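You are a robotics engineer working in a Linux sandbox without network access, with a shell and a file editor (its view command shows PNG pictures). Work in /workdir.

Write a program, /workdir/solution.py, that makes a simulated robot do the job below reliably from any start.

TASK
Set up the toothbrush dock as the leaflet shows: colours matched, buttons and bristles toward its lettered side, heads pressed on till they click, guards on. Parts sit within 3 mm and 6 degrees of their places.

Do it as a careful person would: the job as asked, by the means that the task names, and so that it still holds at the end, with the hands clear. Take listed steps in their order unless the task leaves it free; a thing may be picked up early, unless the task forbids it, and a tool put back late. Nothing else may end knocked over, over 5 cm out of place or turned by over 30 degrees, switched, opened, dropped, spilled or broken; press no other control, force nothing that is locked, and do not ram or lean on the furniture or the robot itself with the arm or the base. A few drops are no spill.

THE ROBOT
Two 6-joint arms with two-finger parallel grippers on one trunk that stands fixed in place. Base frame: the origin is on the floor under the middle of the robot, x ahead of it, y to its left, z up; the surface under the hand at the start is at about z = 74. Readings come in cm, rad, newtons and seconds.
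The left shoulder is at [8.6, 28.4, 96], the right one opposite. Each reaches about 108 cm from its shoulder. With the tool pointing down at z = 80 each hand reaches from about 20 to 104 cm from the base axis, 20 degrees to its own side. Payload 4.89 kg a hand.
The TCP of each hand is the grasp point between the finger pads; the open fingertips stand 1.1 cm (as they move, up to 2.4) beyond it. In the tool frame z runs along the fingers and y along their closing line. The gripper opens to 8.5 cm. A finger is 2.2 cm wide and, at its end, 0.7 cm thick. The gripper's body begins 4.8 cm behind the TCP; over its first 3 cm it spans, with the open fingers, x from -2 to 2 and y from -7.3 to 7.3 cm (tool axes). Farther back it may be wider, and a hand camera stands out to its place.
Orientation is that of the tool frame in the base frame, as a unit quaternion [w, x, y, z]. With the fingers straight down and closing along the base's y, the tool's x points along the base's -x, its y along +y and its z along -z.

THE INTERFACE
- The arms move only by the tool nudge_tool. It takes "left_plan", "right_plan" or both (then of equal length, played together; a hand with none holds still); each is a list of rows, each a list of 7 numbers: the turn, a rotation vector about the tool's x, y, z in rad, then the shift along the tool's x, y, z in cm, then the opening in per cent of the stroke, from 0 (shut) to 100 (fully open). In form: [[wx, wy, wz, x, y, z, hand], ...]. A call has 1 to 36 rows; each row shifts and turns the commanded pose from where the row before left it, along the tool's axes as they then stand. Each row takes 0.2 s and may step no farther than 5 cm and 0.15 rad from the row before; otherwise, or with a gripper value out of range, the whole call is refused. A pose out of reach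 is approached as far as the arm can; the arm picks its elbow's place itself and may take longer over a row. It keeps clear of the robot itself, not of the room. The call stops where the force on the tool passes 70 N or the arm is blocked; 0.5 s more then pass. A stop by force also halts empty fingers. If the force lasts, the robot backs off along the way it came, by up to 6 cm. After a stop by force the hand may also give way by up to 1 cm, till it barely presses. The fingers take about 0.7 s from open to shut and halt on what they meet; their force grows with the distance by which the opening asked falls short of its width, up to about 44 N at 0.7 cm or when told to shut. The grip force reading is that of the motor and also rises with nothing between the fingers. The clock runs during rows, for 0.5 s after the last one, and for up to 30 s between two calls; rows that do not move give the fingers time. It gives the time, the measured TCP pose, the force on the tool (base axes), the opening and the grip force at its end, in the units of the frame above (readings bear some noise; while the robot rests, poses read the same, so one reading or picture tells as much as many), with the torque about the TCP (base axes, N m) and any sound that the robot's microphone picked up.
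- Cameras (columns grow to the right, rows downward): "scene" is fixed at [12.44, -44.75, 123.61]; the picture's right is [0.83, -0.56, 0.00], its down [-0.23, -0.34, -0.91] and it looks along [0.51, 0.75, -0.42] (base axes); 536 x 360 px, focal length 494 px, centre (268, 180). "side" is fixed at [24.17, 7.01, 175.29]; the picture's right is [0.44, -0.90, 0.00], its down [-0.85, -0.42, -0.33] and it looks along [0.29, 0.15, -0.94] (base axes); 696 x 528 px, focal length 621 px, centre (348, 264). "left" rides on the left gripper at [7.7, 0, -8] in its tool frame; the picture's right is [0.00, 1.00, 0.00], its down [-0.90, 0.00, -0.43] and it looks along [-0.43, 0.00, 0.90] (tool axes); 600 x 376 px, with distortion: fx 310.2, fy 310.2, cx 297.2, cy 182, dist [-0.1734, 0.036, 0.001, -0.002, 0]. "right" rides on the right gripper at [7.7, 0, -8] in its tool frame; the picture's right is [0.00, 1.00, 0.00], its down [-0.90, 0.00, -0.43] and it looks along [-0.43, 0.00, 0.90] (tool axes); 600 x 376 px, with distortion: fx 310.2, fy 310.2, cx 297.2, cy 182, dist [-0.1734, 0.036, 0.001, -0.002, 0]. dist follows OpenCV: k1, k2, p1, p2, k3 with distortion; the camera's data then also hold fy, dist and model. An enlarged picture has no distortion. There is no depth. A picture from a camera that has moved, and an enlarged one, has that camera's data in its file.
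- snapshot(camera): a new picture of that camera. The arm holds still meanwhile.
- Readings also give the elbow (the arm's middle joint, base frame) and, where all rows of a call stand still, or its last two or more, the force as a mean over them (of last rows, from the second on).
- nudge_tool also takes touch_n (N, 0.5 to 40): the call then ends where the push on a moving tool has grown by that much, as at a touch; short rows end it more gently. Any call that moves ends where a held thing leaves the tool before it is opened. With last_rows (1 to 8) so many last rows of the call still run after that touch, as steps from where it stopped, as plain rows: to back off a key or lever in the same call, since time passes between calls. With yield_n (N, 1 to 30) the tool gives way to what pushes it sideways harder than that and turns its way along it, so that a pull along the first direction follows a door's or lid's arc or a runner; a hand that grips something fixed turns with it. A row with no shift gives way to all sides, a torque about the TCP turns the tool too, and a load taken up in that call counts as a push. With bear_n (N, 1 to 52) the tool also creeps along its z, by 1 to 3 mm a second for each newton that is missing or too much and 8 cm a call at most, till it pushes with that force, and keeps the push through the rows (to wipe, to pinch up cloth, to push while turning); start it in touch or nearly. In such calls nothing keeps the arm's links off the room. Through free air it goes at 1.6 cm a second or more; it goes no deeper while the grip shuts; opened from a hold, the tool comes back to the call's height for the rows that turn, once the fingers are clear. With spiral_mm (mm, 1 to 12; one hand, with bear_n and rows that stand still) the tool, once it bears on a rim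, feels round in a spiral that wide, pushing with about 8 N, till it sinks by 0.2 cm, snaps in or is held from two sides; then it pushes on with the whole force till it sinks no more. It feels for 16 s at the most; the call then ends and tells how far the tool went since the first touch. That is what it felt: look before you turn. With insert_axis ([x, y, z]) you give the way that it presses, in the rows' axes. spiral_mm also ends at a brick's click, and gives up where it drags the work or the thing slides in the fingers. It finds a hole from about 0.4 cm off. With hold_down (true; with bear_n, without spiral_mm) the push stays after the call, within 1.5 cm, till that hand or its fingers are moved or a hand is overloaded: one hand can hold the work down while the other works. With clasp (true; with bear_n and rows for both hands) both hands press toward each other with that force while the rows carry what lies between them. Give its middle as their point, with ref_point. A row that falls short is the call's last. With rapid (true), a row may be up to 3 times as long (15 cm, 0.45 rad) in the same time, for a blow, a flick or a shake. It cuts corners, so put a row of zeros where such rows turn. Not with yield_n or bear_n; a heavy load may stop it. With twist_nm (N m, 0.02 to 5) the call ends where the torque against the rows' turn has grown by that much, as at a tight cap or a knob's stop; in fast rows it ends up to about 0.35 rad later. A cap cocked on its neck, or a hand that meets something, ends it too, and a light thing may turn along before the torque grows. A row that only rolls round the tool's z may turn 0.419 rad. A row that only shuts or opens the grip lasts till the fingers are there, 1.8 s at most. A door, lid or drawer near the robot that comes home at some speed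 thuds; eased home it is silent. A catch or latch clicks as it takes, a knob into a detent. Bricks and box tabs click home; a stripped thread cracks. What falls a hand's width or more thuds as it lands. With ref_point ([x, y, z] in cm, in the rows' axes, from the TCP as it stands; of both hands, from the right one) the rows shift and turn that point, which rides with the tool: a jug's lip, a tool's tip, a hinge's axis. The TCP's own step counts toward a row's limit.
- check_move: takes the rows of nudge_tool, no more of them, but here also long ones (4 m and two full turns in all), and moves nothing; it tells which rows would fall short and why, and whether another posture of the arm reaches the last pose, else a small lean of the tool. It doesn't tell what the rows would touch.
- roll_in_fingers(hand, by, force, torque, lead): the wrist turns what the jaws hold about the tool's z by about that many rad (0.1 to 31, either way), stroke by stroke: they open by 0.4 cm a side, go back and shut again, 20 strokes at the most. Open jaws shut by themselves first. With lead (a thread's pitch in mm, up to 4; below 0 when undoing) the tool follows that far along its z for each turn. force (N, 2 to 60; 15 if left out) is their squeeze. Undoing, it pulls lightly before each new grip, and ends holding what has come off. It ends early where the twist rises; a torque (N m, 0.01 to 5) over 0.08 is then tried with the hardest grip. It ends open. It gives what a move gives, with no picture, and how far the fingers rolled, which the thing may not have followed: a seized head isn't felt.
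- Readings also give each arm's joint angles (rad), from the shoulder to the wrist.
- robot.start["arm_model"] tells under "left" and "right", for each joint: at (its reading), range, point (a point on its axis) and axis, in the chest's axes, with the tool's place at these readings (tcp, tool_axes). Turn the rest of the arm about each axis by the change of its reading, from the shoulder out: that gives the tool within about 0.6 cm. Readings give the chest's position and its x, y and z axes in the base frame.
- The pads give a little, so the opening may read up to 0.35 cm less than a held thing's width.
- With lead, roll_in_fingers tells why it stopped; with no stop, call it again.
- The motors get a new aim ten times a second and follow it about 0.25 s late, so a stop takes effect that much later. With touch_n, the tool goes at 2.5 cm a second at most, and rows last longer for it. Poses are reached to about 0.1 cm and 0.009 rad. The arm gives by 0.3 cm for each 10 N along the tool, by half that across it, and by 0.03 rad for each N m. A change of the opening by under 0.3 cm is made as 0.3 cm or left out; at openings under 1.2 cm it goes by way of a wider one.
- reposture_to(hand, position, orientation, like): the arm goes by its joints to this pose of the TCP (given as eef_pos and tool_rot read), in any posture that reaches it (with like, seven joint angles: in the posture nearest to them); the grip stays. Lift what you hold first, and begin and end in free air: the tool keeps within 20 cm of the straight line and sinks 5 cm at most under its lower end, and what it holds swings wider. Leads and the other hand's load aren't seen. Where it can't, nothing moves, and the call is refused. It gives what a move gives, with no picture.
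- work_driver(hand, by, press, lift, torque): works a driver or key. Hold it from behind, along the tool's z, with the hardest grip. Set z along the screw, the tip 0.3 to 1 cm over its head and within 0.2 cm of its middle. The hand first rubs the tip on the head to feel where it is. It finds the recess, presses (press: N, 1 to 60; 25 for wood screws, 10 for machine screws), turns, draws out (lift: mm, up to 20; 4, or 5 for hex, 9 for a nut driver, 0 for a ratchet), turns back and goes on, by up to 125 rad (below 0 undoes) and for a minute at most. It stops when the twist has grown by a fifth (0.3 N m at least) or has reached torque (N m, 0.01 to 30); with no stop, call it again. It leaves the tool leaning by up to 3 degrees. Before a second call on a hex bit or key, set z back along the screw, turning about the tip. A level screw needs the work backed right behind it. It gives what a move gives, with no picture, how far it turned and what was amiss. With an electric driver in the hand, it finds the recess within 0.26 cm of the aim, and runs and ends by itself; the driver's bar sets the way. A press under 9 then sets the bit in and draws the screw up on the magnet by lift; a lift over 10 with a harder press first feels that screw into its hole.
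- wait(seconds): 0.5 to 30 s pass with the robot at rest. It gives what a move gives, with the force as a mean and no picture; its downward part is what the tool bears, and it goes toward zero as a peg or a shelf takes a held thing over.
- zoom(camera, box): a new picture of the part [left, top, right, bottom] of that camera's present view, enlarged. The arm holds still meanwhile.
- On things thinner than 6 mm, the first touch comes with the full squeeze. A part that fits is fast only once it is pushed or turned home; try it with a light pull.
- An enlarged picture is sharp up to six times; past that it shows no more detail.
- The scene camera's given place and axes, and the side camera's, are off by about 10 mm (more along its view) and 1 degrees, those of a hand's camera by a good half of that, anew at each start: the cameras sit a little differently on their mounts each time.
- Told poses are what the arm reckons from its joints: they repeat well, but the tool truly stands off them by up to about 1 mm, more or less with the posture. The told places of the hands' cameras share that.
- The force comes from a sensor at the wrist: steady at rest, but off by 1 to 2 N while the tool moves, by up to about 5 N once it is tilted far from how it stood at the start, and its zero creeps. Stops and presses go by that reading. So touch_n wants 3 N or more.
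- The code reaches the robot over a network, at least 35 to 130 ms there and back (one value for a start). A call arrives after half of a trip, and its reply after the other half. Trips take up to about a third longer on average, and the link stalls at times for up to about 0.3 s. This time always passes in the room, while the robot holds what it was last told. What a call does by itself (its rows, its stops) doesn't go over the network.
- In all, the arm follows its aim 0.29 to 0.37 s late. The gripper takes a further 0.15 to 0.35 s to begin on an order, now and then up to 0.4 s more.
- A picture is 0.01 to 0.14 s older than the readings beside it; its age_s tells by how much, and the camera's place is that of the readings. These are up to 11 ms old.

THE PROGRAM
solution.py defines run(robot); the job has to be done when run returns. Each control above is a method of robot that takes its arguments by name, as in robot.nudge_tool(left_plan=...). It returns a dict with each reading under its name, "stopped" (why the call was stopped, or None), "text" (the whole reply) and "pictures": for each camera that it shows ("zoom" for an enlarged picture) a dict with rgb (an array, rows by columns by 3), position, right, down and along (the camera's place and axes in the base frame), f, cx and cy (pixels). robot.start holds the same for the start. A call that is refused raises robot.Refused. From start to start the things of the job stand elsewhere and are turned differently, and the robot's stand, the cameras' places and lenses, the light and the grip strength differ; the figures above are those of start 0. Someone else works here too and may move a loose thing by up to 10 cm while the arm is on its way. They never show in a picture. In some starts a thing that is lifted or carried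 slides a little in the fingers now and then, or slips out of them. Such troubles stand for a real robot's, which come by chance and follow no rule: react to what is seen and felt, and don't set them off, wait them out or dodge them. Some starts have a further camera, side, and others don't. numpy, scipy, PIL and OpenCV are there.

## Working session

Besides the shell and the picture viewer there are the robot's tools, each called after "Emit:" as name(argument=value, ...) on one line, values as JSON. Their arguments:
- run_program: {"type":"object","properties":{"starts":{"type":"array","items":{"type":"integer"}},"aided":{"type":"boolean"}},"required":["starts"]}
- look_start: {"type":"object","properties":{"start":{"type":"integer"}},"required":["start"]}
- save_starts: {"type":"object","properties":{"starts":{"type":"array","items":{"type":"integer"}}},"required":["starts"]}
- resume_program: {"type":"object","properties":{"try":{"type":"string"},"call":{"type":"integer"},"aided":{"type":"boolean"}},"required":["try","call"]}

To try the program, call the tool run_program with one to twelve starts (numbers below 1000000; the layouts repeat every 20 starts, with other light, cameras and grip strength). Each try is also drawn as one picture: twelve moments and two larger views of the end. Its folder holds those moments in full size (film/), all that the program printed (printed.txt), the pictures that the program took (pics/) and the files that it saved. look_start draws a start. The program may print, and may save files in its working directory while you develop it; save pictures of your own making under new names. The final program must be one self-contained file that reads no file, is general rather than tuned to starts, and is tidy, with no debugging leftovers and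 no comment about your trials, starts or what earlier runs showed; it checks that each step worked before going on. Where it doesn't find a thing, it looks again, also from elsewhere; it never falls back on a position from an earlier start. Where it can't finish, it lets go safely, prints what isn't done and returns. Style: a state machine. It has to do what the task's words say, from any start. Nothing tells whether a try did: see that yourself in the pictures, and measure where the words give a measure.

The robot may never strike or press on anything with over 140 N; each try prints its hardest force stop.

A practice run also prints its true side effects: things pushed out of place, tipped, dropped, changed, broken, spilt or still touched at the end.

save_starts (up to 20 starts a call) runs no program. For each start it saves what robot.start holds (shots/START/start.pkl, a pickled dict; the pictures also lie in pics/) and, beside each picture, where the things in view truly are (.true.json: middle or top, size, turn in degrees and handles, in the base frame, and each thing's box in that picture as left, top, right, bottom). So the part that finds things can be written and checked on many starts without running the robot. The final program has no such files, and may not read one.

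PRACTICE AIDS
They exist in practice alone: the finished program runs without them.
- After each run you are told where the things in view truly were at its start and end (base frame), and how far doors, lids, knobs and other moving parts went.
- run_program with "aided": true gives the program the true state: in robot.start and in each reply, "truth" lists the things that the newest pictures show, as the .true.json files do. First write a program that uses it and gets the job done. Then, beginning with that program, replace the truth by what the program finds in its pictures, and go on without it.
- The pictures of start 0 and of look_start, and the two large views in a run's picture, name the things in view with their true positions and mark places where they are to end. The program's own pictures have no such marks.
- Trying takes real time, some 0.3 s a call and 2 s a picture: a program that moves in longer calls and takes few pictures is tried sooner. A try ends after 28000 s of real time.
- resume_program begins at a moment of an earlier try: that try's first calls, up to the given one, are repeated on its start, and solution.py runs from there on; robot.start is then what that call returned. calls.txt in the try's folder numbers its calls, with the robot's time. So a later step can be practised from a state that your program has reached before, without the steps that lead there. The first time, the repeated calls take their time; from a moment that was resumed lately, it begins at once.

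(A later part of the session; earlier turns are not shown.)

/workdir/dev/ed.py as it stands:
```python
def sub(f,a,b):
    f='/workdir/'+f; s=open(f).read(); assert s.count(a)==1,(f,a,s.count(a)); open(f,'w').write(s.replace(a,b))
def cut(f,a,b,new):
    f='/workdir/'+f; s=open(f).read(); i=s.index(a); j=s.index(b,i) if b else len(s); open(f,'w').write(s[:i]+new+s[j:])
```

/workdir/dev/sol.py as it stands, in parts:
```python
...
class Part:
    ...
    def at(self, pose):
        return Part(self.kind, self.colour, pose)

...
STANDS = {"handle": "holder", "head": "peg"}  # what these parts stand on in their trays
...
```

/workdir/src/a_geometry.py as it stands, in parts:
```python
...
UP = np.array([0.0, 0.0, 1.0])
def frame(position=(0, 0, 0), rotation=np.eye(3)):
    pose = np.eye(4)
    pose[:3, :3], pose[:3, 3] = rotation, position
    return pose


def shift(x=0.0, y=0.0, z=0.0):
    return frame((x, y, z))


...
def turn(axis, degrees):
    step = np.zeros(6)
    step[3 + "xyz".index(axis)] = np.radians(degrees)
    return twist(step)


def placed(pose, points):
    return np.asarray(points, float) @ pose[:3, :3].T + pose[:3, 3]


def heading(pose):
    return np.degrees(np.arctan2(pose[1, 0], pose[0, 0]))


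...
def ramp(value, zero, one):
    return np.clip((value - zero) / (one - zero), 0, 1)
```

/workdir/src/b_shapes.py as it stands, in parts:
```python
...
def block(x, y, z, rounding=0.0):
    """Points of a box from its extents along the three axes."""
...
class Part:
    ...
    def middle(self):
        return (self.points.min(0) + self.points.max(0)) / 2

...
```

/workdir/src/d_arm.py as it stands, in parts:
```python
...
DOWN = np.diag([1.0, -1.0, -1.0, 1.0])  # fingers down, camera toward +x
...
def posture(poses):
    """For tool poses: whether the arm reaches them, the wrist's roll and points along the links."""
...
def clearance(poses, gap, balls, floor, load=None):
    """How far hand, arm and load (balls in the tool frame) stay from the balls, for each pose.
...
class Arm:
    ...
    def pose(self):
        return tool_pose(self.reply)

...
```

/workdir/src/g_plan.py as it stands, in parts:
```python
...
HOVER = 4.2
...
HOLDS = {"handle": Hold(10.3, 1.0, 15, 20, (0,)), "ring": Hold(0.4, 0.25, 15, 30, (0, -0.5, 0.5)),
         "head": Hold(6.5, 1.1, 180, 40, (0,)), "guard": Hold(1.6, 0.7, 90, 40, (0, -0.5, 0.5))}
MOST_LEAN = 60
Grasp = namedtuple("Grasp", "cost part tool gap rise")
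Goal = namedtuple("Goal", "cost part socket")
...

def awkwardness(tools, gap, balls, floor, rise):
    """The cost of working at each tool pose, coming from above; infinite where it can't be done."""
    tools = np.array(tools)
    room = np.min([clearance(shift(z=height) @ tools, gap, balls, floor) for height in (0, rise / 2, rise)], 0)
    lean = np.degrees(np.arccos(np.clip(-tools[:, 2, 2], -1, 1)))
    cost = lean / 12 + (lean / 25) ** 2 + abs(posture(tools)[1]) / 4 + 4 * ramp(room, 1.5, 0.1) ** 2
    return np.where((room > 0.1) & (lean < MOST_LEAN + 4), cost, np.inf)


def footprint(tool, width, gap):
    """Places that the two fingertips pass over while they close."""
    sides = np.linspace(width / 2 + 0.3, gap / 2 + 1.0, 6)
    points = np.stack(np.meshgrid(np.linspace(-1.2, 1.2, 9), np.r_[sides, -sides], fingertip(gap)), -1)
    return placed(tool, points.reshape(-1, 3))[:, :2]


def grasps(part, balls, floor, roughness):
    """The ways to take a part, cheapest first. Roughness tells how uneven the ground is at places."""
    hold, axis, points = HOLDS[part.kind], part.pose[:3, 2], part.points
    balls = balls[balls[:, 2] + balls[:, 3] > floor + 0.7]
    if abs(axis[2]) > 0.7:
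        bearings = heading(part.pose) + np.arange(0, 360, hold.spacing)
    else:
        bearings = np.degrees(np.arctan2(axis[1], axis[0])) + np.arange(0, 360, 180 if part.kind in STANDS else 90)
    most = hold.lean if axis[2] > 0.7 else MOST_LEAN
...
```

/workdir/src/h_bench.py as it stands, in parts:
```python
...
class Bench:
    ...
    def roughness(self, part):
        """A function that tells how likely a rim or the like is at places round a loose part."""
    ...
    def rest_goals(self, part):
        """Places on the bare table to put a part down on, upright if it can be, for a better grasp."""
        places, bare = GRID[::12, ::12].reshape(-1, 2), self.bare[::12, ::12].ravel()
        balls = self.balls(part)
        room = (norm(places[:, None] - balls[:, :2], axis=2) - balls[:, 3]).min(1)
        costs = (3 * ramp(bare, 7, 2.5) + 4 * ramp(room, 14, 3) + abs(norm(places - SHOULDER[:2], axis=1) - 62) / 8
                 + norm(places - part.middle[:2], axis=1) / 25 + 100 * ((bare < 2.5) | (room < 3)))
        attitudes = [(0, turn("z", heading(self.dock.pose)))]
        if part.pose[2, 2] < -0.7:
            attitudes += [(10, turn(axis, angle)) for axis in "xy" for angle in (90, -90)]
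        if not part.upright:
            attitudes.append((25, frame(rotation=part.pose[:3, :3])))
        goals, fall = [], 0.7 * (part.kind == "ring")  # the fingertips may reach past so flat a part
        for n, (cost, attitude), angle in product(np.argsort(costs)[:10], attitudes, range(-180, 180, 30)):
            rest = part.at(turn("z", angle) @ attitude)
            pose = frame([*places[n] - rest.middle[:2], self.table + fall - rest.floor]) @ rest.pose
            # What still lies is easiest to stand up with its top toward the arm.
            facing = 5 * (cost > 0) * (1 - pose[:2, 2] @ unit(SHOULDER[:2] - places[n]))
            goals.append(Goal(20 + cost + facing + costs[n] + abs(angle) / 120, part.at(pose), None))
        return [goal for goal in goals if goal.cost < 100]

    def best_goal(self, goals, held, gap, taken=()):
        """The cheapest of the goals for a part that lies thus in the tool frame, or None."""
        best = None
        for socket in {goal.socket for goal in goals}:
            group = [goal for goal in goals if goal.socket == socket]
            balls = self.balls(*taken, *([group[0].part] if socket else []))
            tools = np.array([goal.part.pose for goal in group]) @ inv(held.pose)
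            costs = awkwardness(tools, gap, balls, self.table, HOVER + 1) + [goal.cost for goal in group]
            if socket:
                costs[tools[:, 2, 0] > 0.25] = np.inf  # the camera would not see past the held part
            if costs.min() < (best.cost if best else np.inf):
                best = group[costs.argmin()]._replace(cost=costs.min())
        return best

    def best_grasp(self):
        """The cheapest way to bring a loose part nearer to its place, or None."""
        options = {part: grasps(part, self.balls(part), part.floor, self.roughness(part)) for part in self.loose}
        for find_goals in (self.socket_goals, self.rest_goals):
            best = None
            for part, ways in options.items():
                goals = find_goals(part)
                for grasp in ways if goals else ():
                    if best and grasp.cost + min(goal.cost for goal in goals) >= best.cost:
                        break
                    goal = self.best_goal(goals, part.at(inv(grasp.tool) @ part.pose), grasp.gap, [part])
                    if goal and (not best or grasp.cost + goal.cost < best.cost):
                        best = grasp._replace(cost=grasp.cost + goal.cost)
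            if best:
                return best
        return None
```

```bash
cd /workdir; pkill -f t5.py; cat > /tmp/e.py <<'EOF'
exec(open('/workdir/dev/ed.py').read())
f='src/g_plan.py'
cut(f,'def awkwardness','def footprint','''def strain(tools):
    """The cost of the hand's lean and roll at each tool pose; infinite where it is out of reach."""
    reached, roll, _ = posture(tools)
    lean = np.degrees(np.arccos(np.clip(-tools[:, 2, 2], -1, 1)))
    return np.where(reached & (lean < MOST_LEAN + 4), lean / 12 + (lean / 25) ** 2 + abs(roll) / 4, np.inf)


def awkwardness(tools, gap, balls, floor, rise):
    """The cost of working at each tool pose, coming from above; infinite where it can't be done."""
    room = np.min([clearance(shift(z=height) @ tools, gap, balls, floor) for height in (0, rise / 2, rise)], 0)
    return np.where(room > 0.1, strain(tools) + 4 * ramp(room, 1.5, 0.1) ** 2, np.inf)


def righting(part, balls, floor):
    """The cost of leaning the hand over the top of a lying part, as is needed to stand it up."""
    place = frame(placed(part.pose, HOLDS[part.kind].height * UP) + 2.2 * UP)
    bearing = np.degrees(np.arctan2(part.pose[1, 2], part.pose[0, 2]))
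    tools = np.array([place @ turn("z", bearing + side) @ turn("y", lean) @ DOWN @ shift(z=-0.8)
                      for side, lean in ((0, 35), (180, -55))])
    return awkwardness(tools, 3.5, balls, floor, 5).min()


''')
f='src/h_bench.py'
cut(f,'        attitudes = [(0, turn','    def best_grasp','''        attitudes = [(0, turn("z", heading(self.dock.pose)))]
        if part.pose[2, 2] < -0.7:
            attitudes += [(10, turn(axis, angle)) for axis in "xy" for angle in (90, -90)]
        if not part.upright:
            attitudes.append((25, frame(rotation=part.pose[:3, :3])))
        goals, fall = [], 0.7 * (part.kind == "ring")  # the fingertips may reach past so flat a part
        for n, (cost, attitude), angle in product(np.argsort(costs)[:16], attitudes, range(-180, 180, 30)):
            rest = part.at(turn("z", angle) @ attitude)
            rest.pose = frame([*places[n] - rest.middle[:2], self.table + fall - rest.floor]) @ rest.pose
            if abs(rest.pose[2, 2]) < 0.7:
                cost += righting(rest, balls, self.table)
            goals.append(Goal(20 + cost + costs[n] + abs(angle) / 120, rest, None))
        return [goal for goal in goals if goal.cost < 100]

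    def best_goal(self, goals, held, gap, taken=(), limit=np.inf):
        """The cheapest of the goals for a part that lies thus in the tool frame; None if all cost over the limit."""
        if not goals:
            return None
        tools = np.array([goal.part.pose for goal in goals]) @ inv(held.pose)
        least, best, balls = strain(tools) + [goal.cost for goal in goals], None, {}
        for n in np.argsort(least):
            cost, part, socket = goals[n]
            if least[n] >= limit:
                break
            if socket and tools[n, 2, 0] > 0.25:
                continue  # the camera would not see past the held part
            if socket not in balls:
                balls[socket] = self.balls(*taken, *([part] if socket else []))
            cost += awkwardness(tools[n:n + 1], gap, balls[socket], self.table, HOVER + 1)[0]
            if cost < limit:
                best, limit = Goal(cost, part, socket), cost
        return best

''')
cut(f,'            best = None\n            for part, ways','            if best:\n                return best','''            best, limit = None, np.inf
            for part, ways in options.items():
                goals = find_goals(part) if ways else []
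                for grasp in ways:
                    held = part.at(inv(grasp.tool) @ part.pose)
                    goal = self.best_goal(goals, held, grasp.gap, [part], limit - grasp.cost)
                    if goal:
                        best, limit = grasp, grasp.cost + goal.cost
''')
sub(f,"                        best, limit = grasp, grasp.cost + goal.cost","                        limit = grasp.cost + goal.cost\n                        best = grasp._replace(cost=limit)")
EOF
python3 /tmp/e.py; export OMP_NUM_THREADS=1; (timeout 560 python3 dev/t5.py drop 0 1 2 3 4 5 6 7 8 9 > /tmp/p1.txt 2>&1 &) ; timeout 560 python3 dev/t5.py drop 10 11 12 13 14 15 16 17 18 19 > /tmp/p2.txt 2>&1; cat /tmp/p1.txt /tmp/p2.txt
```

```text
0 ha2/L-5 ha43/L-30>up ri51>lie ri36/L-55>up he42/L-40>up gu2/L-5 gu60/L-15>lie gu35/L35>up 34
1 NONEhandle[ 10. -18.  -2.]0 FAIL ri40/L-55>up he36/L-40>up gu46/L-5>lie gu46/L-5>lie gu46/L-5>lie gu46/L-5>lie gu46/L-5>lie FAIL 48
2 ha2/L-5 ha39/L-35>up ri42/L30>up he54>lie he35/L-45>up gu1/L-5 gu62/L20>lie gu36/L-55>up 27
3 ha2/L-5 ha36/L-45>up ri53>lie ri35/L-55>up he55>lie he35/L-45>up gu1/L-5 gu62/L-30>lie gu35/L35>up 27
4 NONEhandle[-8. -2. -2.]0 FAIL ri55>lie ri36/L35>up he39/L-50>up gu1/L5 gu39/L35>up 20
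5 ha42/L30>up ri53>lie ri35/L-55>up he3/L-10 he32/L30>up he54/L-5>lie he35/L35>up gu2/L-10 gu4/L10 gu53/L-20>lie gu46>lie gu46>lie gu46>lie gu46>lie FAIL 48
6 ha38/L-45>up ri53>lie ri35/L-55>up he54>lie he35/L-45>up gu37/L-55>up gu5/L20 28
7 ha2/L-5 ha42/L-45>up ri36/L-55>up he2/L5 he2/L10 NONEhead[-9. -2. -3.]0 FAIL gu3/L-5 gu39/L-55>up 21
8 ha61/L-10>lie ha37/L35>up ri37/L35>up he37/L35>up gu1/L-5 gu2/L-5 gu43/L35>up 22
9 ha38/L35>up ri52>lie ri36/L35>up he55>lie he34/L-45>up gu50/L10>lie gu45>lie gu45>lie gu45>lie gu45>lie FAIL 45
10 ha2/L-5 ha40/L-45>up ri38/L35>up he59>lie he37/L-45>up gu59/L-35>lie gu47>lie gu47>lie gu47>lie gu47>lie FAIL 49
11 ha2/L-5 ha41/L-35>up ri52>lie ri35/L-55>up he3/L10 NONEhead[-11. -20.  -3.]0 FAIL gu38/L-55>up 30
12 ha37/L-45>up ri38/L35>up NONEhead[ 9.  3. -3.]0 FAIL NONEguard[ 7. -5. -3.]0 FAIL 20
13 ha2/L-5 ha56>lie ha39/L35>up ri52>lie ri35/L35>up he40/L30>up gu38/L-55>up 33
14 ha1/L-5 ha57>lie ha37/L35>up ri37/L-55>up NONEhead[-8. -5. -3.]0 FAIL gu55/L-5>lie gu35/L35>up 31
15 ha1/L-5 ha40/L-45>up ri54>lie ri38/L35>up he60/L-20>lie he37/L35>up gu60/L-20>lie gu38/L35>up 27
16 ha41/L-30>up ri56>lie ri36/L-55>up he55/L5>lie he35/L35>up gu38/L-55>up 26
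17 NONEhandle[-6. 14. -2.]0 FAIL ri36/L-55>up he55/L-10>lie he35/L-45>up gu38/L35>up gu59/L-20>lie gu35/L35>up 31
18 ha2/L-5 ha38/L-45>up ri37/L35>up he37/L-40>up gu52/L-15>lie gu45>lie gu45>lie gu45>lie gu45>lie FAIL 43
19 ha56>lie ha39/L35>up ri37/L-55>up he56>lie he38/L35>up gu1/L-5 gu59/L-55>lie gu36/L35>up 36
```

```bash
cd /workdir; cat > /tmp/e.py <<'EOF'
exec(open('/workdir/dev/ed.py').read())
f='src/g_plan.py'
cut(f,'def grasps(part',None,'''def grasps(part, balls, floor, roughness, tilts=(0,)):
    """The ways to take a part, cheapest first. Roughness tells how uneven the ground is at places.

    The hand leans about its closing line; only where it does not fit otherwise is that line tilted too.
    """
    hold, axis, points = HOLDS[part.kind], part.pose[:3, 2], part.points
    balls = balls[balls[:, 2] + balls[:, 3] > floor + 0.7]
    if abs(axis[2]) > 0.7:
        bearings = heading(part.pose) + np.arange(0, 360, hold.spacing)
    else:
        bearings = np.degrees(np.arctan2(axis[1], axis[0])) + np.arange(0, 360, 180 if part.kind in STANDS else 90)
    most = hold.lean if axis[2] > 0.7 else MOST_LEAN
    leans = [lean for lean in range(-most, most + 1, 5) if abs(lean) < 10 or lean % 10 == 0 or most == MOST_LEAN]
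    ways = list(product(leans, hold.asides))
    holds = np.array([turn("y", lean) @ DOWN @ shift(aside, 0, hold.past - 2.4) for lean, aside in ways])
    place, options = frame(placed(part.pose, hold.height * UP)), []
    rise = max(points[:, 2].max() + 1.5 + hold.past - place[2, 3], 5)
    for bearing, tilt, margin in product(bearings, tilts, (1.6, 0.9)):
        tools = place @ turn("z", bearing) @ turn("x", tilt) @ holds
        width = np.ptp(points @ tools[0, :3, 1])
        side = (width + margin) / 2 + 0.75
        lowest = (tools[:, 2, :3] @ block((-1.1, 1.1), (-side, side), (2.42,)).T).min(1) + tools[:, 2, 3]
        tools[:, 2, 3] += np.maximum(floor + 0.15 - lowest, 0)
        costs = awkwardness(tools, width + margin, balls, floor, rise) + 1.6 - margin + abs(tilt) / 2
        for n in np.flatnonzero(costs < np.inf):
            cost = costs[n] + abs(ways[n][1])
            if part.kind == "handle" and tools[n, :3, 0] @ part.pose[:3, 0] < 0.65:
                cost += 2  # the button would be out of sight
            if lowest[n] < floor + 1.6:
                cost += 25 * roughness(footprint(tools[n], width, width + margin)).mean()
            options.append(Grasp(cost, part, tools[n], width + margin, rise))
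    if not options and tilts == (0,):
        return grasps(part, balls, floor, roughness, (-26, -13, 13, 26))
    return sorted(options, key=lambda grasp: grasp.cost)


''')
sub('src/h_bench.py','attitudes.append((25, frame','attitudes.append((25 - 20 * part.pose[2, 2], frame')
EOF
python3 /tmp/e.py; export OMP_NUM_THREADS=1; (timeout 560 python3 dev/t5.py drop 1 4 5 7 9 > /tmp/p1.txt 2>&1 &) ; timeout 560 python3 dev/t5.py drop 10 11 12 14 17 18 > /tmp/p2.txt 2>&1; cat /tmp/p1.txt /tmp/p2.txt; ./build.sh dev/debug.py
```

```text
1 ha67/L-5>lie ha35/L-45>up ri40/L-55>up he36/L-40>up gu51/L35>lie gu35/L35>up gu1/L-5 43
4 ha59/L31>up ri55>lie ri36/L35>up he39/L-50>up gu1/L5 gu39/L35>up 24
5 ha42/L30>up ri53>lie ri35/L-55>up he3/L-10 he32/L30>up he54/L-5>lie he35/L35>up gu2/L-10 gu4/L10 gu73/L-20>lie gu51/L35>lie gu35/L35>up 46
7 ha2/L-5 ha42/L-45>up ri36/L-55>up he2/L5 he2/L10 NONEhead[-9. -2. -3.]0 FAIL gu3/L-5 gu39/L-55>up 26
9 ha38/L35>up ri52>lie ri36/L35>up he55>lie he34/L-45>up gu53/L35>lie gu35/L35>up 37
10 ha2/L-5 ha40/L-45>up ri38/L35>up he59>lie he37/L-45>up gu79/L-35>lie gu55/L35>lie gu37/L35>up 54
11 ha2/L-5 ha41/L-35>up ri52>lie ri35/L-55>up he3/L10 he57/L27>up gu38/L-55>up 36
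12 ha37/L-45>up ri38/L35>up NONEhead[ 9.  3. -3.]0 FAIL gu79/L-4>lie gu38/L-55>up 35
14 ha1/L-5 ha57>lie ha37/L35>up ri37/L-55>up NONEhead[-8. -5. -3.]0 FAIL gu55/L-5>lie gu35/L35>up 34
17 NONEhandle[-6. 14. -2.]0 FAIL ri36/L-55>up he55/L-10>lie he35/L-45>up gu38/L35>up gu59/L-20>lie gu35/L35>up 34
18 ha2/L-5 ha38/L-45>up ri37/L35>up he37/L-40>up gu72/L-15>lie gu51/L-55>lie gu35/L35>up 52
```

Emit:
run_program(starts=[4,5,13,17], aided=true)

```text
start 4: the program ran to its end; ended at 1814 s after 811 calls; force stops 0; side effects: none; picture: runs/018_start4/film.png
truly, at the start (base frame, cm): toothbrush dock middle [70.9, 24.0, 75.8], turned -170.0 degrees; blue toothbrush handle middle [77.8, 49.7, 82.7], turned -90.0 degrees; blue marker ring middle [65.6, 49.4, 75.0], turned 35.0 degrees; bristle guard middle [80.6, -11.3, 75.7], turned -20.0 degrees; green toothbrush handle middle [77.8, 60.9, 82.7], turned -90.0 degrees; green marker ring middle [64.6, 45.8, 75.0], turned 1.0 degrees; bristle guard middle [70.2, -3.4, 75.7], turned -122.0 degrees; orange toothbrush handle middle [77.8, 44.1, 82.7], turned -90.0 degrees; orange marker ring middle [60.0, 67.6, 74.4], turned -178.0 degrees; bristle guard middle [70.9, -15.1, 75.7], turned 76.0 degrees; purple toothbrush handle middle [77.8, 55.3, 82.7], turned -90.0 degrees; purple marker ring middle [73.8, 55.6, 75.0], turned -176.0 degrees; bristle guard middle [66.8, -16.0, 75.7], turned -13.0 degrees; brush head middle [74.5, 3.0, 78.4], turned -81.0 degrees; brush head middle [75.4, -2.4, 78.4], turned -81.0 degrees; brush head middle [76.2, -7.7, 78.4], turned -81.0 degrees
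truly, at the end (base frame, cm): toothbrush dock middle [70.9, 24.0, 75.8], turned -170.0 degrees; blue toothbrush handle middle [79.8, 25.5, 83.3], turned -172.0 degrees; blue marker ring middle [79.8, 25.6, 89.1], turned 0.0 degrees; bristle guard middle [73.7, 24.9, 96.2], turned 10.0 degrees; green toothbrush handle middle [73.8, 24.5, 83.3], turned -172.0 degrees; green marker ring middle [73.9, 24.5, 89.1], turned -5.0 degrees; bristle guard middle [61.9, 22.8, 96.2], turned -170.0 degrees; orange toothbrush handle middle [67.9, 23.5, 83.3], turned -170.0 degrees; orange marker ring middle [68.0, 23.5, 89.1], turned 177.0 degrees; bristle guard middle [67.8, 23.9, 96.2], turned 10.0 degrees; purple toothbrush handle middle [62.1, 22.4, 83.3], turned -171.0 degrees; purple marker ring middle [62.0, 22.4, 89.1], turned 179.0 degrees; bristle guard middle [79.9, 25.9, 96.2], turned 10.0 degrees; brush head middle [62.0, 22.6, 93.3], turned -171.0 degrees; brush head middle [79.8, 25.8, 93.3], turned -170.0 degrees; brush head middle [67.9, 23.7, 93.3], turned -170.0 degrees
6 -0.  ] e0.66 ev27 | T[-0.08 -0.09 -0.02] y-80 t1
       in tool [ 0.12 -0.06 -3.4 ] y-90.0 t4.9
   #161 measure_seat head [73.93 24.56 89.54] y99.7 t0.0 d[-0.03  0.02 -0.  ] e0.72 ev87 | T[ 5.87  1.01 -0.02] y-260 t0
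   seated tool 98.43114015307599
   stop stopped in row 24 (left hand): the force on the tool changed by as much as  [73.64, 24.84, 98.46] [1.1, -0.5, 0.1]
[787 t1751 cpu133] release
   #162 recognise guard [73.8  24.95 95.07] y99.5 t0.0 d[-0.09  0.04  0.03] e0.76 ev89 | T[-0.1  -0.05 -0.04] y-80 t0
[794 t1761 cpu135] take_stock
[794 t1761 cpu135] review
   #163 review blue handle [79.89 25.59 75.27] y98.1 t0.0 d[0.02 0.03 0.03] e0.89 ev81 | T[-0.09 -0.15 -0.1 ] y-262 t0
   #164 review blue ring [79.88 25.59 88.74] y99.7 t0.0 d[0.01 0.04 0.01] e0.56 ev32 | T[-0.08  0.01 -0.04] y-90 t0
   #165 review head [79.91 25.59 89.5 ] y99.7 t0.0 d[ 0.04  0.04 -0.04] e0.43 ev76 | T[-0.11 -0.02  0.02] y-260 t0
   #166 review guard [79.93 25.93 95.01] y99.0 t0.0 d[ 0.13  0.01 -0.03] e0.70 ev103 | T[-0.03 -0.03  0.02] y-80 t0
   #167 review green handle [73.91 24.52 75.24] y98.8 t0.0 d[-0.05 -0.02  0.01] e0.88 ev92 | T[-0.11 -0.09 -0.07] y-262 t0
   #168 review green ring [73.94 24.52 88.74] y99.7 t0.0 d[-0.01 -0.02  0.  ] e0.53 ev32 | T[-0.04 -0.02 -0.03] y-95 t0
   #169 review head [73.92 24.51 89.52] y99.7 t0.0 d[-0.04 -0.02 -0.01] e0.76 ev107 | T[ 5.88  1.05 -0.01] y-260 t0
   #170 review guard [73.79 24.95 95.01] y98.1 t0.0 d[-0.1   0.04 -0.03] e0.77 ev115 | T[-0.09 -0.05  0.02] y-80 t0
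   #171 review orange handle [67.96 23.54 75.26] y100.2 t0.0 d[-0.08  0.02  0.03] e0.85 ev87 | T[-0.06 -0.12 -0.09] y-260 t0
   #172 review orange ring [68.02 23.52 88.75] y99.7 t0.0 d[-0.03 -0.01  0.02] e0.49 ev22 | T[-0.02 -0.02 -0.05] y87 t0
   #173 review head [67.99 23.53 89.53] y99.7 t0.0 d[-0.06  0.   -0.01] e0.78 ev109 | T[-0.09 -0.06 -0.01] y-260 t0
   #174 review guard [67.91 23.89 95.01] y101.2 t0.0 d[-0.07 -0.02 -0.02] e0.75 ev102 | T[-0.11  0.01  0.01] y-80 t0
   #175 review purple handle [62.09 22.47 75.27] y97.6 t0.0 d[-0.04 -0.06  0.03] e0.87 ev106 | T[ 0.01 -0.14 -0.1 ] y-261 t0
   #176 review purple ring [62.09 22.44 88.77] y99.7 t0.0 d[-0.04 -0.08  0.03] e0.58 ev38 | T[-0.09 -0.04 -0.06] y89 t0
   #177 review head [62.11 22.47 89.57] y99.7 t0.0 d[-0.01 -0.06  0.04] e0.72 ev109 | T[-0.11 -0.1  -0.06] y-261 t0
   #178 review guard [62.01 22.8  95.04] y101.5 t0.0 d[-0.05 -0.09  0.01] e0.78 ev109 | T[-0.11 -0.   -0.02] y-260 t0
[810 t1811 cpu138] finish

start 5: the program ran to its end; ended at 1269 s after 542 calls; force stops 0; side effects: brush handle blue is still touched; picture: runs/018_start5/film.png
truly, at the start (base frame, cm): toothbrush dock middle [69.3, 8.8, 75.8], turned 37.0 degrees; blue toothbrush handle middle [70.2, 33.3, 82.7], turned -95.0 degrees; blue marker ring middle [65.1, 32.2, 75.0], turned 172.0 degrees; bristle guard middle [67.6, -15.1, 75.7], turned -171.0 degrees; green toothbrush handle middle [71.1, 44.5, 82.7], turned -95.0 degrees; green marker ring middle [64.6, 37.0, 75.0], turned -83.0 degrees; bristle guard middle [66.8, -10.5, 75.7], turned -71.0 degrees; orange toothbrush handle middle [69.7, 27.7, 82.7], turned -95.0 degrees; orange marker ring middle [62.0, 46.4, 75.0], turned -180.0 degrees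; bristle guard middle [69.5, -29.0, 75.7], turned 35.0 degrees; purple toothbrush handle middle [70.7, 38.9, 82.7], turned -95.0 degrees; purple marker ring middle [62.2, 27.1, 75.0], turned -118.0 degrees; bristle guard middle [60.6, -20.8, 75.7], turned -28.0 degrees; brush head middle [72.0, -11.4, 78.4], turned -86.0 degrees; brush head middle [72.4, -16.8, 78.4], turned -86.0 degrees; brush head middle [72.7, -22.2, 78.4], turned -86.0 degrees
truly, at the end (base frame, cm): toothbrush dock middle [69.3, 8.8, 75.8], turned 37.0 degrees; blue toothbrush handle middle [63.8, 63.9, 108.6], turned 8.0 degrees; blue marker ring middle [65.1, 32.2, 75.0], turned 172.0 degrees; bristle guard middle [67.6, -15.1, 75.7], turned -171.0 degrees; green toothbrush handle middle [67.0, 7.0, 83.3], turned 37.0 degrees; green marker ring middle [64.6, 37.0, 75.0], turned -83.0 degrees; bristle guard middle [66.8, -10.5, 75.7], turned -71.0 degrees; orange toothbrush handle middle [71.7, 10.6, 83.3], turned 37.0 degrees; orange marker ring middle [62.1, 46.4, 75.0], turned -180.0 degrees; bristle guard middle [69.5, -29.0, 75.7], turned 35.0 degrees; purple toothbrush handle middle [76.5, 14.3, 83.3], turned 37.0 degrees; purple marker ring middle [62.2, 27.1, 75.0], turned -118.0 degrees; bristle guard middle [60.6, -20.8, 75.7], turned -28.0 degrees; brush head middle [72.0, -11.4, 78.4], turned -86.0 degrees; brush head middle [72.4, -16.8, 78.4], turned -86.0 degrees; brush head middle [72.7, -22.2, 78.4], turned -86.0 degrees
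 measure_dock
   #86 measure_dock dock [69.26  9.   77.52] y-52.6 t0.0 d[ 0.01 -0.   -0.  ] e0.94 ev397 | T[ 0.04 -0.2   0.08] y-53 t0
[444 t1035 cpu107] carry
   to None [64.   64.05 73.92] y-52.6 t0.0 cost 21.6
[446 t1048 cpu107] put_down
put_down: the table is not felt
[447 t1054 cpu107] recover
[447 t1054 cpu107] survey
[464 t1080 cpu107] find_dock
[464 t1080 cpu113] measure_dock
   #87 measure_dock dock [72.34  9.43 77.52] y-47.9 t0.0 d[ 0.34 -1.32  0.  ] e0.03 ev-92 BAD | T[-3.04 -0.63  0.08] y-53 t0
measure_dock: the dock is not where it seemed to be
[468 t1090 cpu114] recover
[468 t1090 cpu114] survey
[485 t1118 cpu114] find_dock
[485 t1118 cpu119] measure_dock
   #88 measure_dock dock [69.28  9.   77.52] y-52.6 t0.0 d[-0.22 -0.    0.  ] e0.94 ev475 | T[ 0.02 -0.2   0.08] y-53 t0
[489 t1132 cpu119] carry
   to None [64.   64.05 73.92] y-52.6 t0.0 cost 21.7
[491 t1144 cpu120] put_down
put_down: the table is not felt
[492 t1150 cpu120] recover
[492 t1150 cpu120] survey
[509 t1177 cpu120] find_dock
[509 t1177 cpu125] measure_dock
   #89 measure_dock dock [69.26  8.97 77.52] y-52.6 t0.0 d[ 0.01 -0.03 -0.  ] e0.94 ev402 | T[ 0.04 -0.17  0.08] y-53 t0
[513 t1189 cpu125] carry
   to None [64.   64.05 73.92] y-52.6 t0.0 cost 21.6
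[515 t1202 cpu125] put_down
put_down: the table is not felt
[516 t1208 cpu125] recover
[516 t1208 cpu125] survey
[533 t1234 cpu125] find_dock
[533 t1234 cpu131] measure_dock
   #90 measure_dock dock [72.55  9.61 77.52] y-48.0 t0.0 d[ 0.55 -1.14 -0.  ] e0.06 ev-98 BAD | T[-3.25 -0.81  0.08] y-53 t0
measure_dock: the dock is not where it seemed to be
[537 t1245 cpu132] recover
[537 t1245 cpu132] give_up
give_up: the table is not felt
[541 t1265 cpu132] finish
Not done: the guard at the blue socket is not in its place.
Not done: the guard at the green socket is not in its place.
Not done: the guard at the orange socket is not in its place.
Not done: the guard at the purple socket is not in its place.
Not done: the handle at the blue socket is not in its place.
Not done: the head at the blue socket is not in its place.
Not done: the head at the green socket is not in its place.
Not done: the head at the orange socket is not in its place.
Not done: the head at the purple socket is not in its place.
Not done: the ring at the blue socket is not in its place.
Not done: the ring at the green socket is not in its place.
Not done: the ring at the orange socket is not in its place.
Not done: the ring at the purple socket is not in its place.

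start 13: the program ran to its end; ended at 1696 s after 749 calls; force stops 0; side effects: none; picture: runs/018_start13/film.png
truly, at the start (base frame, cm): toothbrush dock middle [60.0, 31.5, 75.8], turned 138.0 degrees; blue toothbrush handle middle [67.8, 54.7, 82.7], turned -90.0 degrees; blue marker ring middle [61.5, 51.4, 75.0], turned 49.0 degrees; bristle guard middle [51.9, 3.2, 74.9], turned 179.0 degrees; green toothbrush handle middle [67.8, 65.9, 82.7], turned -90.0 degrees; green marker ring middle [61.5, 55.7, 75.0], turned 96.0 degrees; bristle guard middle [63.2, 6.7, 75.7], turned 42.0 degrees; orange toothbrush handle middle [67.8, 49.1, 82.7], turned -90.0 degrees; orange marker ring middle [63.0, 72.9, 74.4], turned -106.0 degrees; bristle guard middle [63.8, -10.8, 75.7], turned 42.0 degrees; purple toothbrush handle middle [67.8, 60.3, 82.7], turned -90.0 degrees; purple marker ring middle [58.3, 47.2, 75.0], turned -52.0 degrees; bristle guard middle [62.4, -4.3, 75.7], turned 125.0 degrees; brush head middle [69.1, 6.8, 78.4], turned -92.0 degrees; brush head middle [68.9, 1.4, 78.4], turned -92.0 degrees; brush head middle [68.6, -4.0, 78.4], turned -92.0 degrees
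truly, at the end (base frame, cm): toothbrush dock middle [60.0, 31.5, 75.8], turned 138.0 degrees; blue toothbrush handle middle [66.7, 25.5, 83.3], turned 138.0 degrees; blue marker ring middle [66.7, 25.6, 89.1], turned 37.0 degrees; bristle guard middle [62.5, 29.8, 96.2], turned -42.0 degrees; green toothbrush handle middle [62.2, 29.6, 83.3], turned 137.0 degrees; green marker ring middle [62.2, 29.5, 89.1], turned 37.0 degrees; bristle guard middle [58.0, 33.8, 96.2], turned 138.0 degrees; orange toothbrush handle middle [57.7, 33.6, 83.3], turned 139.0 degrees; orange marker ring middle [57.8, 33.5, 89.1], turned -103.0 degrees; bristle guard middle [66.9, 25.8, 96.2], turned -42.0 degrees; purple toothbrush handle middle [53.3, 37.5, 83.3], turned 139.0 degrees; purple marker ring middle [53.3, 37.5, 89.1], turned 56.0 degrees; bristle guard middle [53.5, 37.8, 96.2], turned 138.0 degrees; brush head middle [53.4, 37.7, 93.3], turned 138.0 degrees; brush head middle [66.8, 25.7, 93.3], turned 138.0 degrees; brush head middle [62.3, 29.7, 93.3], turned 137.0 degrees
 d[ 0.06  0.02 -0.06] e0.67 ev17 | T[-0.03 -0.04 -0.05] y-132 t0
       in tool [-0.01 -0.06 -3.41] y-90.0 t0.1
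   #139 measure_seat head [62.26 29.57 89.52] y47.8 t0.0 d[ 0.03  0.09 -0.  ] e0.73 ev69 | T[-0.16 -0.09 -0.01] y47 t0
   seated tool 98.43307567092064
   stop stopped in row 25 (left hand): the force on the tool changed by as much as  [62.48, 29.79, 98.44] [0.4, -0.1, 0.5]
[725 t1625 cpu129] release
   #140 recognise guard [62.47 29.74 95.1 ] y47.6 t0.0 d[-0.02 -0.02  0.07] e0.71 ev80 | T[ 0.03  0.06 -0.07] y-132 t0
[732 t1634 cpu131] take_stock
[732 t1634 cpu131] review
   #141 review blue handle [66.7  25.46 75.18] y48.5 t0.0 d[ 0.02  0.01 -0.04] e0.89 ev96 | T[-0.    0.01 -0.01] y48 t0
   #142 review blue ring [66.72 25.5  88.71] y47.9 t0.0 d[ 0.03  0.04 -0.01] e0.61 ev21 | T[-0.02  0.1  -0.01] y-53 t0
   #143 review head [66.72 25.47 89.5 ] y47.9 t0.0 d[ 0.04  0.01 -0.02] e0.59 ev97 | T[-0.12  0.01  0.02] y48 t0
   #144 review guard [66.95 25.69 94.98] y47.6 t0.0 d[ 0.01 -0.04 -0.05] e0.77 ev115 | T[-0.05  0.11  0.05] y-132 t0
   #145 review green handle [62.21 29.52 75.21] y47.7 t0.0 d[-0.03  0.04 -0.02] e0.87 ev103 | T[-0.01  0.05 -0.04] y47 t0
   #146 review green ring [62.21 29.49 88.69] y47.9 t0.0 d[-0.02  0.01 -0.03] e0.78 ev26 | T[-0.01  0.01  0.01] y-53 t0
   #147 review head [62.22 29.55 89.53] y47.9 t0.0 d[-0.01  0.07  0.01] e0.61 ev101 | T[-0.11 -0.06 -0.02] y47 t0
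   #148 review guard [62.49 29.73 95.03] y43.2 t0.0 d[ 0.   -0.03  0.  ] e0.78 ev117 | T[ 0.01  0.07 -0.  ] y-132 t0
   #149 review orange handle [57.76 33.53 75.23] y49.0 t0.0 d[-0.02  0.03  0.  ] e0.85 ev87 | T[-0.06  0.04 -0.06] y49 t0
   #150 review orange ring [57.8  33.48 88.69] y47.9 t0.0 d[ 0.01 -0.02 -0.03] e0.64 ev12 | T[0.   0.02 0.01] y-193 t0
   #151 review head [57.78 33.55 89.54] y47.9 t0.0 d[-0.01  0.05  0.02] e0.67 ev104 | T[ 4.33 -4.06 -0.03] y47 t0
   #152 review guard [58.08 33.7  95.  ] y50.0 t0.0 d[ 0.04 -0.09 -0.02] e0.82 ev121 | T[-0.08  0.1   0.02] y48 t0
   #153 review purple handle [53.27 37.48 75.19] y48.4 t0.0 d[-0.06 -0.05 -0.03] e0.88 ev106 | T[ 0.03 -0.01 -0.02] y49 t0
   #154 review purple ring [53.31 37.5  88.71] y47.9 t0.0 d[-0.02 -0.02 -0.02] e0.73 ev25 | T[-0.01 -0.   -0.  ] y-34 t0
   #155 review head [53.29 37.5  89.54] y47.9 t0.0 d[-0.04 -0.02  0.01] e0.69 ev105 | T[-0.08 -0.02 -0.02] y48 t0
   #156 review guard [53.59 37.69 95.  ] y49.5 t0.0 d[ 0.   -0.11 -0.03] e0.78 ev120 | T[-0.09  0.11  0.03] y48 t0
[748 t1694 cpu134] finish

start 17: the program ran to its end; ended at 1541 s after 674 calls; force stops 0; side effects: handle tray is still touched; picture: runs/018_start17/film.png
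truly, at the start (base frame, cm): toothbrush dock middle [57.6, 20.1, 75.8], turned 23.0 degrees; blue toothbrush handle middle [67.7, 44.6, 82.7], turned -90.0 degrees; blue marker ring middle [56.3, 40.7, 75.0], turned 76.0 degrees; bristle guard middle [53.8, 5.6, 75.0], turned -141.0 degrees; green toothbrush handle middle [67.7, 55.8, 82.7], turned -90.0 degrees; green marker ring middle [62.7, 33.8, 74.4], turned 37.0 degrees; bristle guard middle [65.1, -18.2, 75.7], turned -27.0 degrees; orange toothbrush handle middle [67.7, 39.0, 82.7], turned -90.0 degrees; orange marker ring middle [60.7, 58.4, 75.0], turned 137.0 degrees; bristle guard middle [57.0, -15.5, 75.7], turned 125.0 degrees; purple toothbrush handle middle [67.7, 50.2, 82.7], turned -90.0 degrees; purple marker ring middle [59.9, 45.6, 75.0], turned -78.0 degrees; bristle guard middle [60.5, -3.0, 75.7], turned -16.0 degrees; brush head middle [70.0, -2.7, 78.4], turned -96.0 degrees; brush head middle [69.5, -8.0, 78.4], turned -96.0 degrees; brush head middle [69.0, -13.4, 78.4], turned -96.0 degrees
truly, at the end (base frame, cm): toothbrush dock middle [57.6, 20.1, 75.8], turned 24.0 degrees; blue toothbrush handle middle [49.3, 16.5, 83.3], turned 23.0 degrees; blue marker ring middle [49.3, 16.4, 89.1], turned 39.0 degrees; bristle guard middle [53.8, 5.6, 75.0], turned -141.0 degrees; green toothbrush handle middle [54.8, 18.8, 83.3], turned 23.0 degrees; green marker ring middle [54.8, 18.9, 89.1], turned 124.0 degrees; bristle guard middle [65.1, -18.2, 75.7], turned -27.0 degrees; orange toothbrush handle middle [60.3, 21.3, 83.3], turned 23.0 degrees; orange marker ring middle [60.3, 21.3, 89.1], turned 42.0 degrees; bristle guard middle [57.0, -15.5, 75.7], turned 125.0 degrees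; purple toothbrush handle middle [65.8, 23.7, 83.3], turned 23.0 degrees; purple marker ring middle [60.5, 69.6, 108.8], turned 9.0 degrees; bristle guard middle [60.5, -3.0, 75.7], turned -16.0 degrees; brush head middle [70.0, -2.7, 78.4], turned -96.0 degrees; brush head middle [69.5, -8.0, 78.4], turned -96.0 degrees; brush head middle [69.0, -13.4, 78.4], turned -96.0 degrees
0.09] y-66 t0
[622 t1413 cpu196] check
[622 t1413 cpu196] take_stock
   #81 recognise purple ring [66.75 41.45 74.71] y-0.0 t0.7 d[ 0.25 -0.54  0.32] e0.75 ev102 | T[ 0.15  0.04 -0.1 ] y-157 t0
[626 t1423 cpu197] choose
   purple ring cost 19.4 gap 3.6 tool [66.5  40.63 78.01] y-70.3 t23.7 rel [0.44 0.3  3.37]
[626 t1423 cpu203] approach
   #82 approach purple ring [66.79 41.49 74.71] y-0.0 t0.7 d[0.05 0.04 0.  ] e0.31 ev0 BAD | T[ 0.1   0.01 -0.1 ] y-157 t0
approach: the purple ring is not where it was
[630 t1438 cpu203] recover
[630 t1438 cpu203] survey
[647 t1467 cpu203] find_dock
[647 t1467 cpu206] measure_dock
   #83 measure_dock dock [57.5  20.07 77.69] y-66.2 t0.0 d[-0.25  0.07 -0.  ] e0.91 ev532 | T[ 0.1   0.03 -0.09] y-66 t0
[651 t1478 cpu207] check
[651 t1478 cpu207] take_stock
   #84 recognise purple ring [66.73 41.45 74.7 ] y0.0 t0.4 d[-0.26 -0.31  0.31] e0.70 ev98 | T[ 0.16  0.06 -0.1 ] y-157 t0
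[655 t1487 cpu207] choose
   purple ring cost 18.0 gap 3.6 tool [66.29 41.2  77.93] y102.7 t16.3 rel [ 0.69 -0.24  3.19]
[655 t1487 cpu213] approach
   #85 approach purple ring [66.71 41.41 74.7 ] y0.0 t0.4 d[-0.02 -0.03  0.  ] e0.76 ev47 | T[ 0.19  0.09 -0.1 ] y-157 t0
[660 t1502 cpu213] pick
   gap 1.25 held [ 0.64  0.   -3.35] y-103.6 t10.1
[666 t1512 cpu213] carry
   to purple [65.73 23.7  88.79] y68.8 t0.0 cost 1.0
[668 t1520 cpu213] insert
   #86 SLID purple ring [66.21 23.58 94.51] y69.2 t17.8 d[ 0.67 -0.13  1.28] e0.44 ev1 | T[-0.13 -0.37 -1.49] y-84 t7
       in tool [-0.13  0.05 -2.16] y-102.4 t26.9
   #87 measure_seat purple handle [65.99 22.96 75.29] y-66.2 t0.0 d[ 0.26 -0.74  0.  ] e0.08 ev-43 BAD | T[-0.19  0.82 -0.12] y-67 t0
insert: the purple handle is not where it was
[669 t1520 cpu214] recover
[669 t1520 cpu214] give_up
   stop stopped in row 9 (left hand): the force on the tool changed by as much as w [60.52, 70.24, 80.4] [-0.6, -0.3, 0.7]
give_up: the table is not felt
[673 t1536 cpu214] finish
Not done: the guard at the blue socket is not in its place.
Not done: the guard at the green socket is not in its place.
Not done: the guard at the orange socket is not in its place.
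Not done: the guard at the purple socket is not in its place.
Not done: the head at the blue socket is not in its place.
Not done: the head at the green socket is not in its place.
Not done: the head at the orange socket is not in its place.
Not done: the head at the purple socket is not in its place.
Not done: the ring at the purple socket is not in its place.
```

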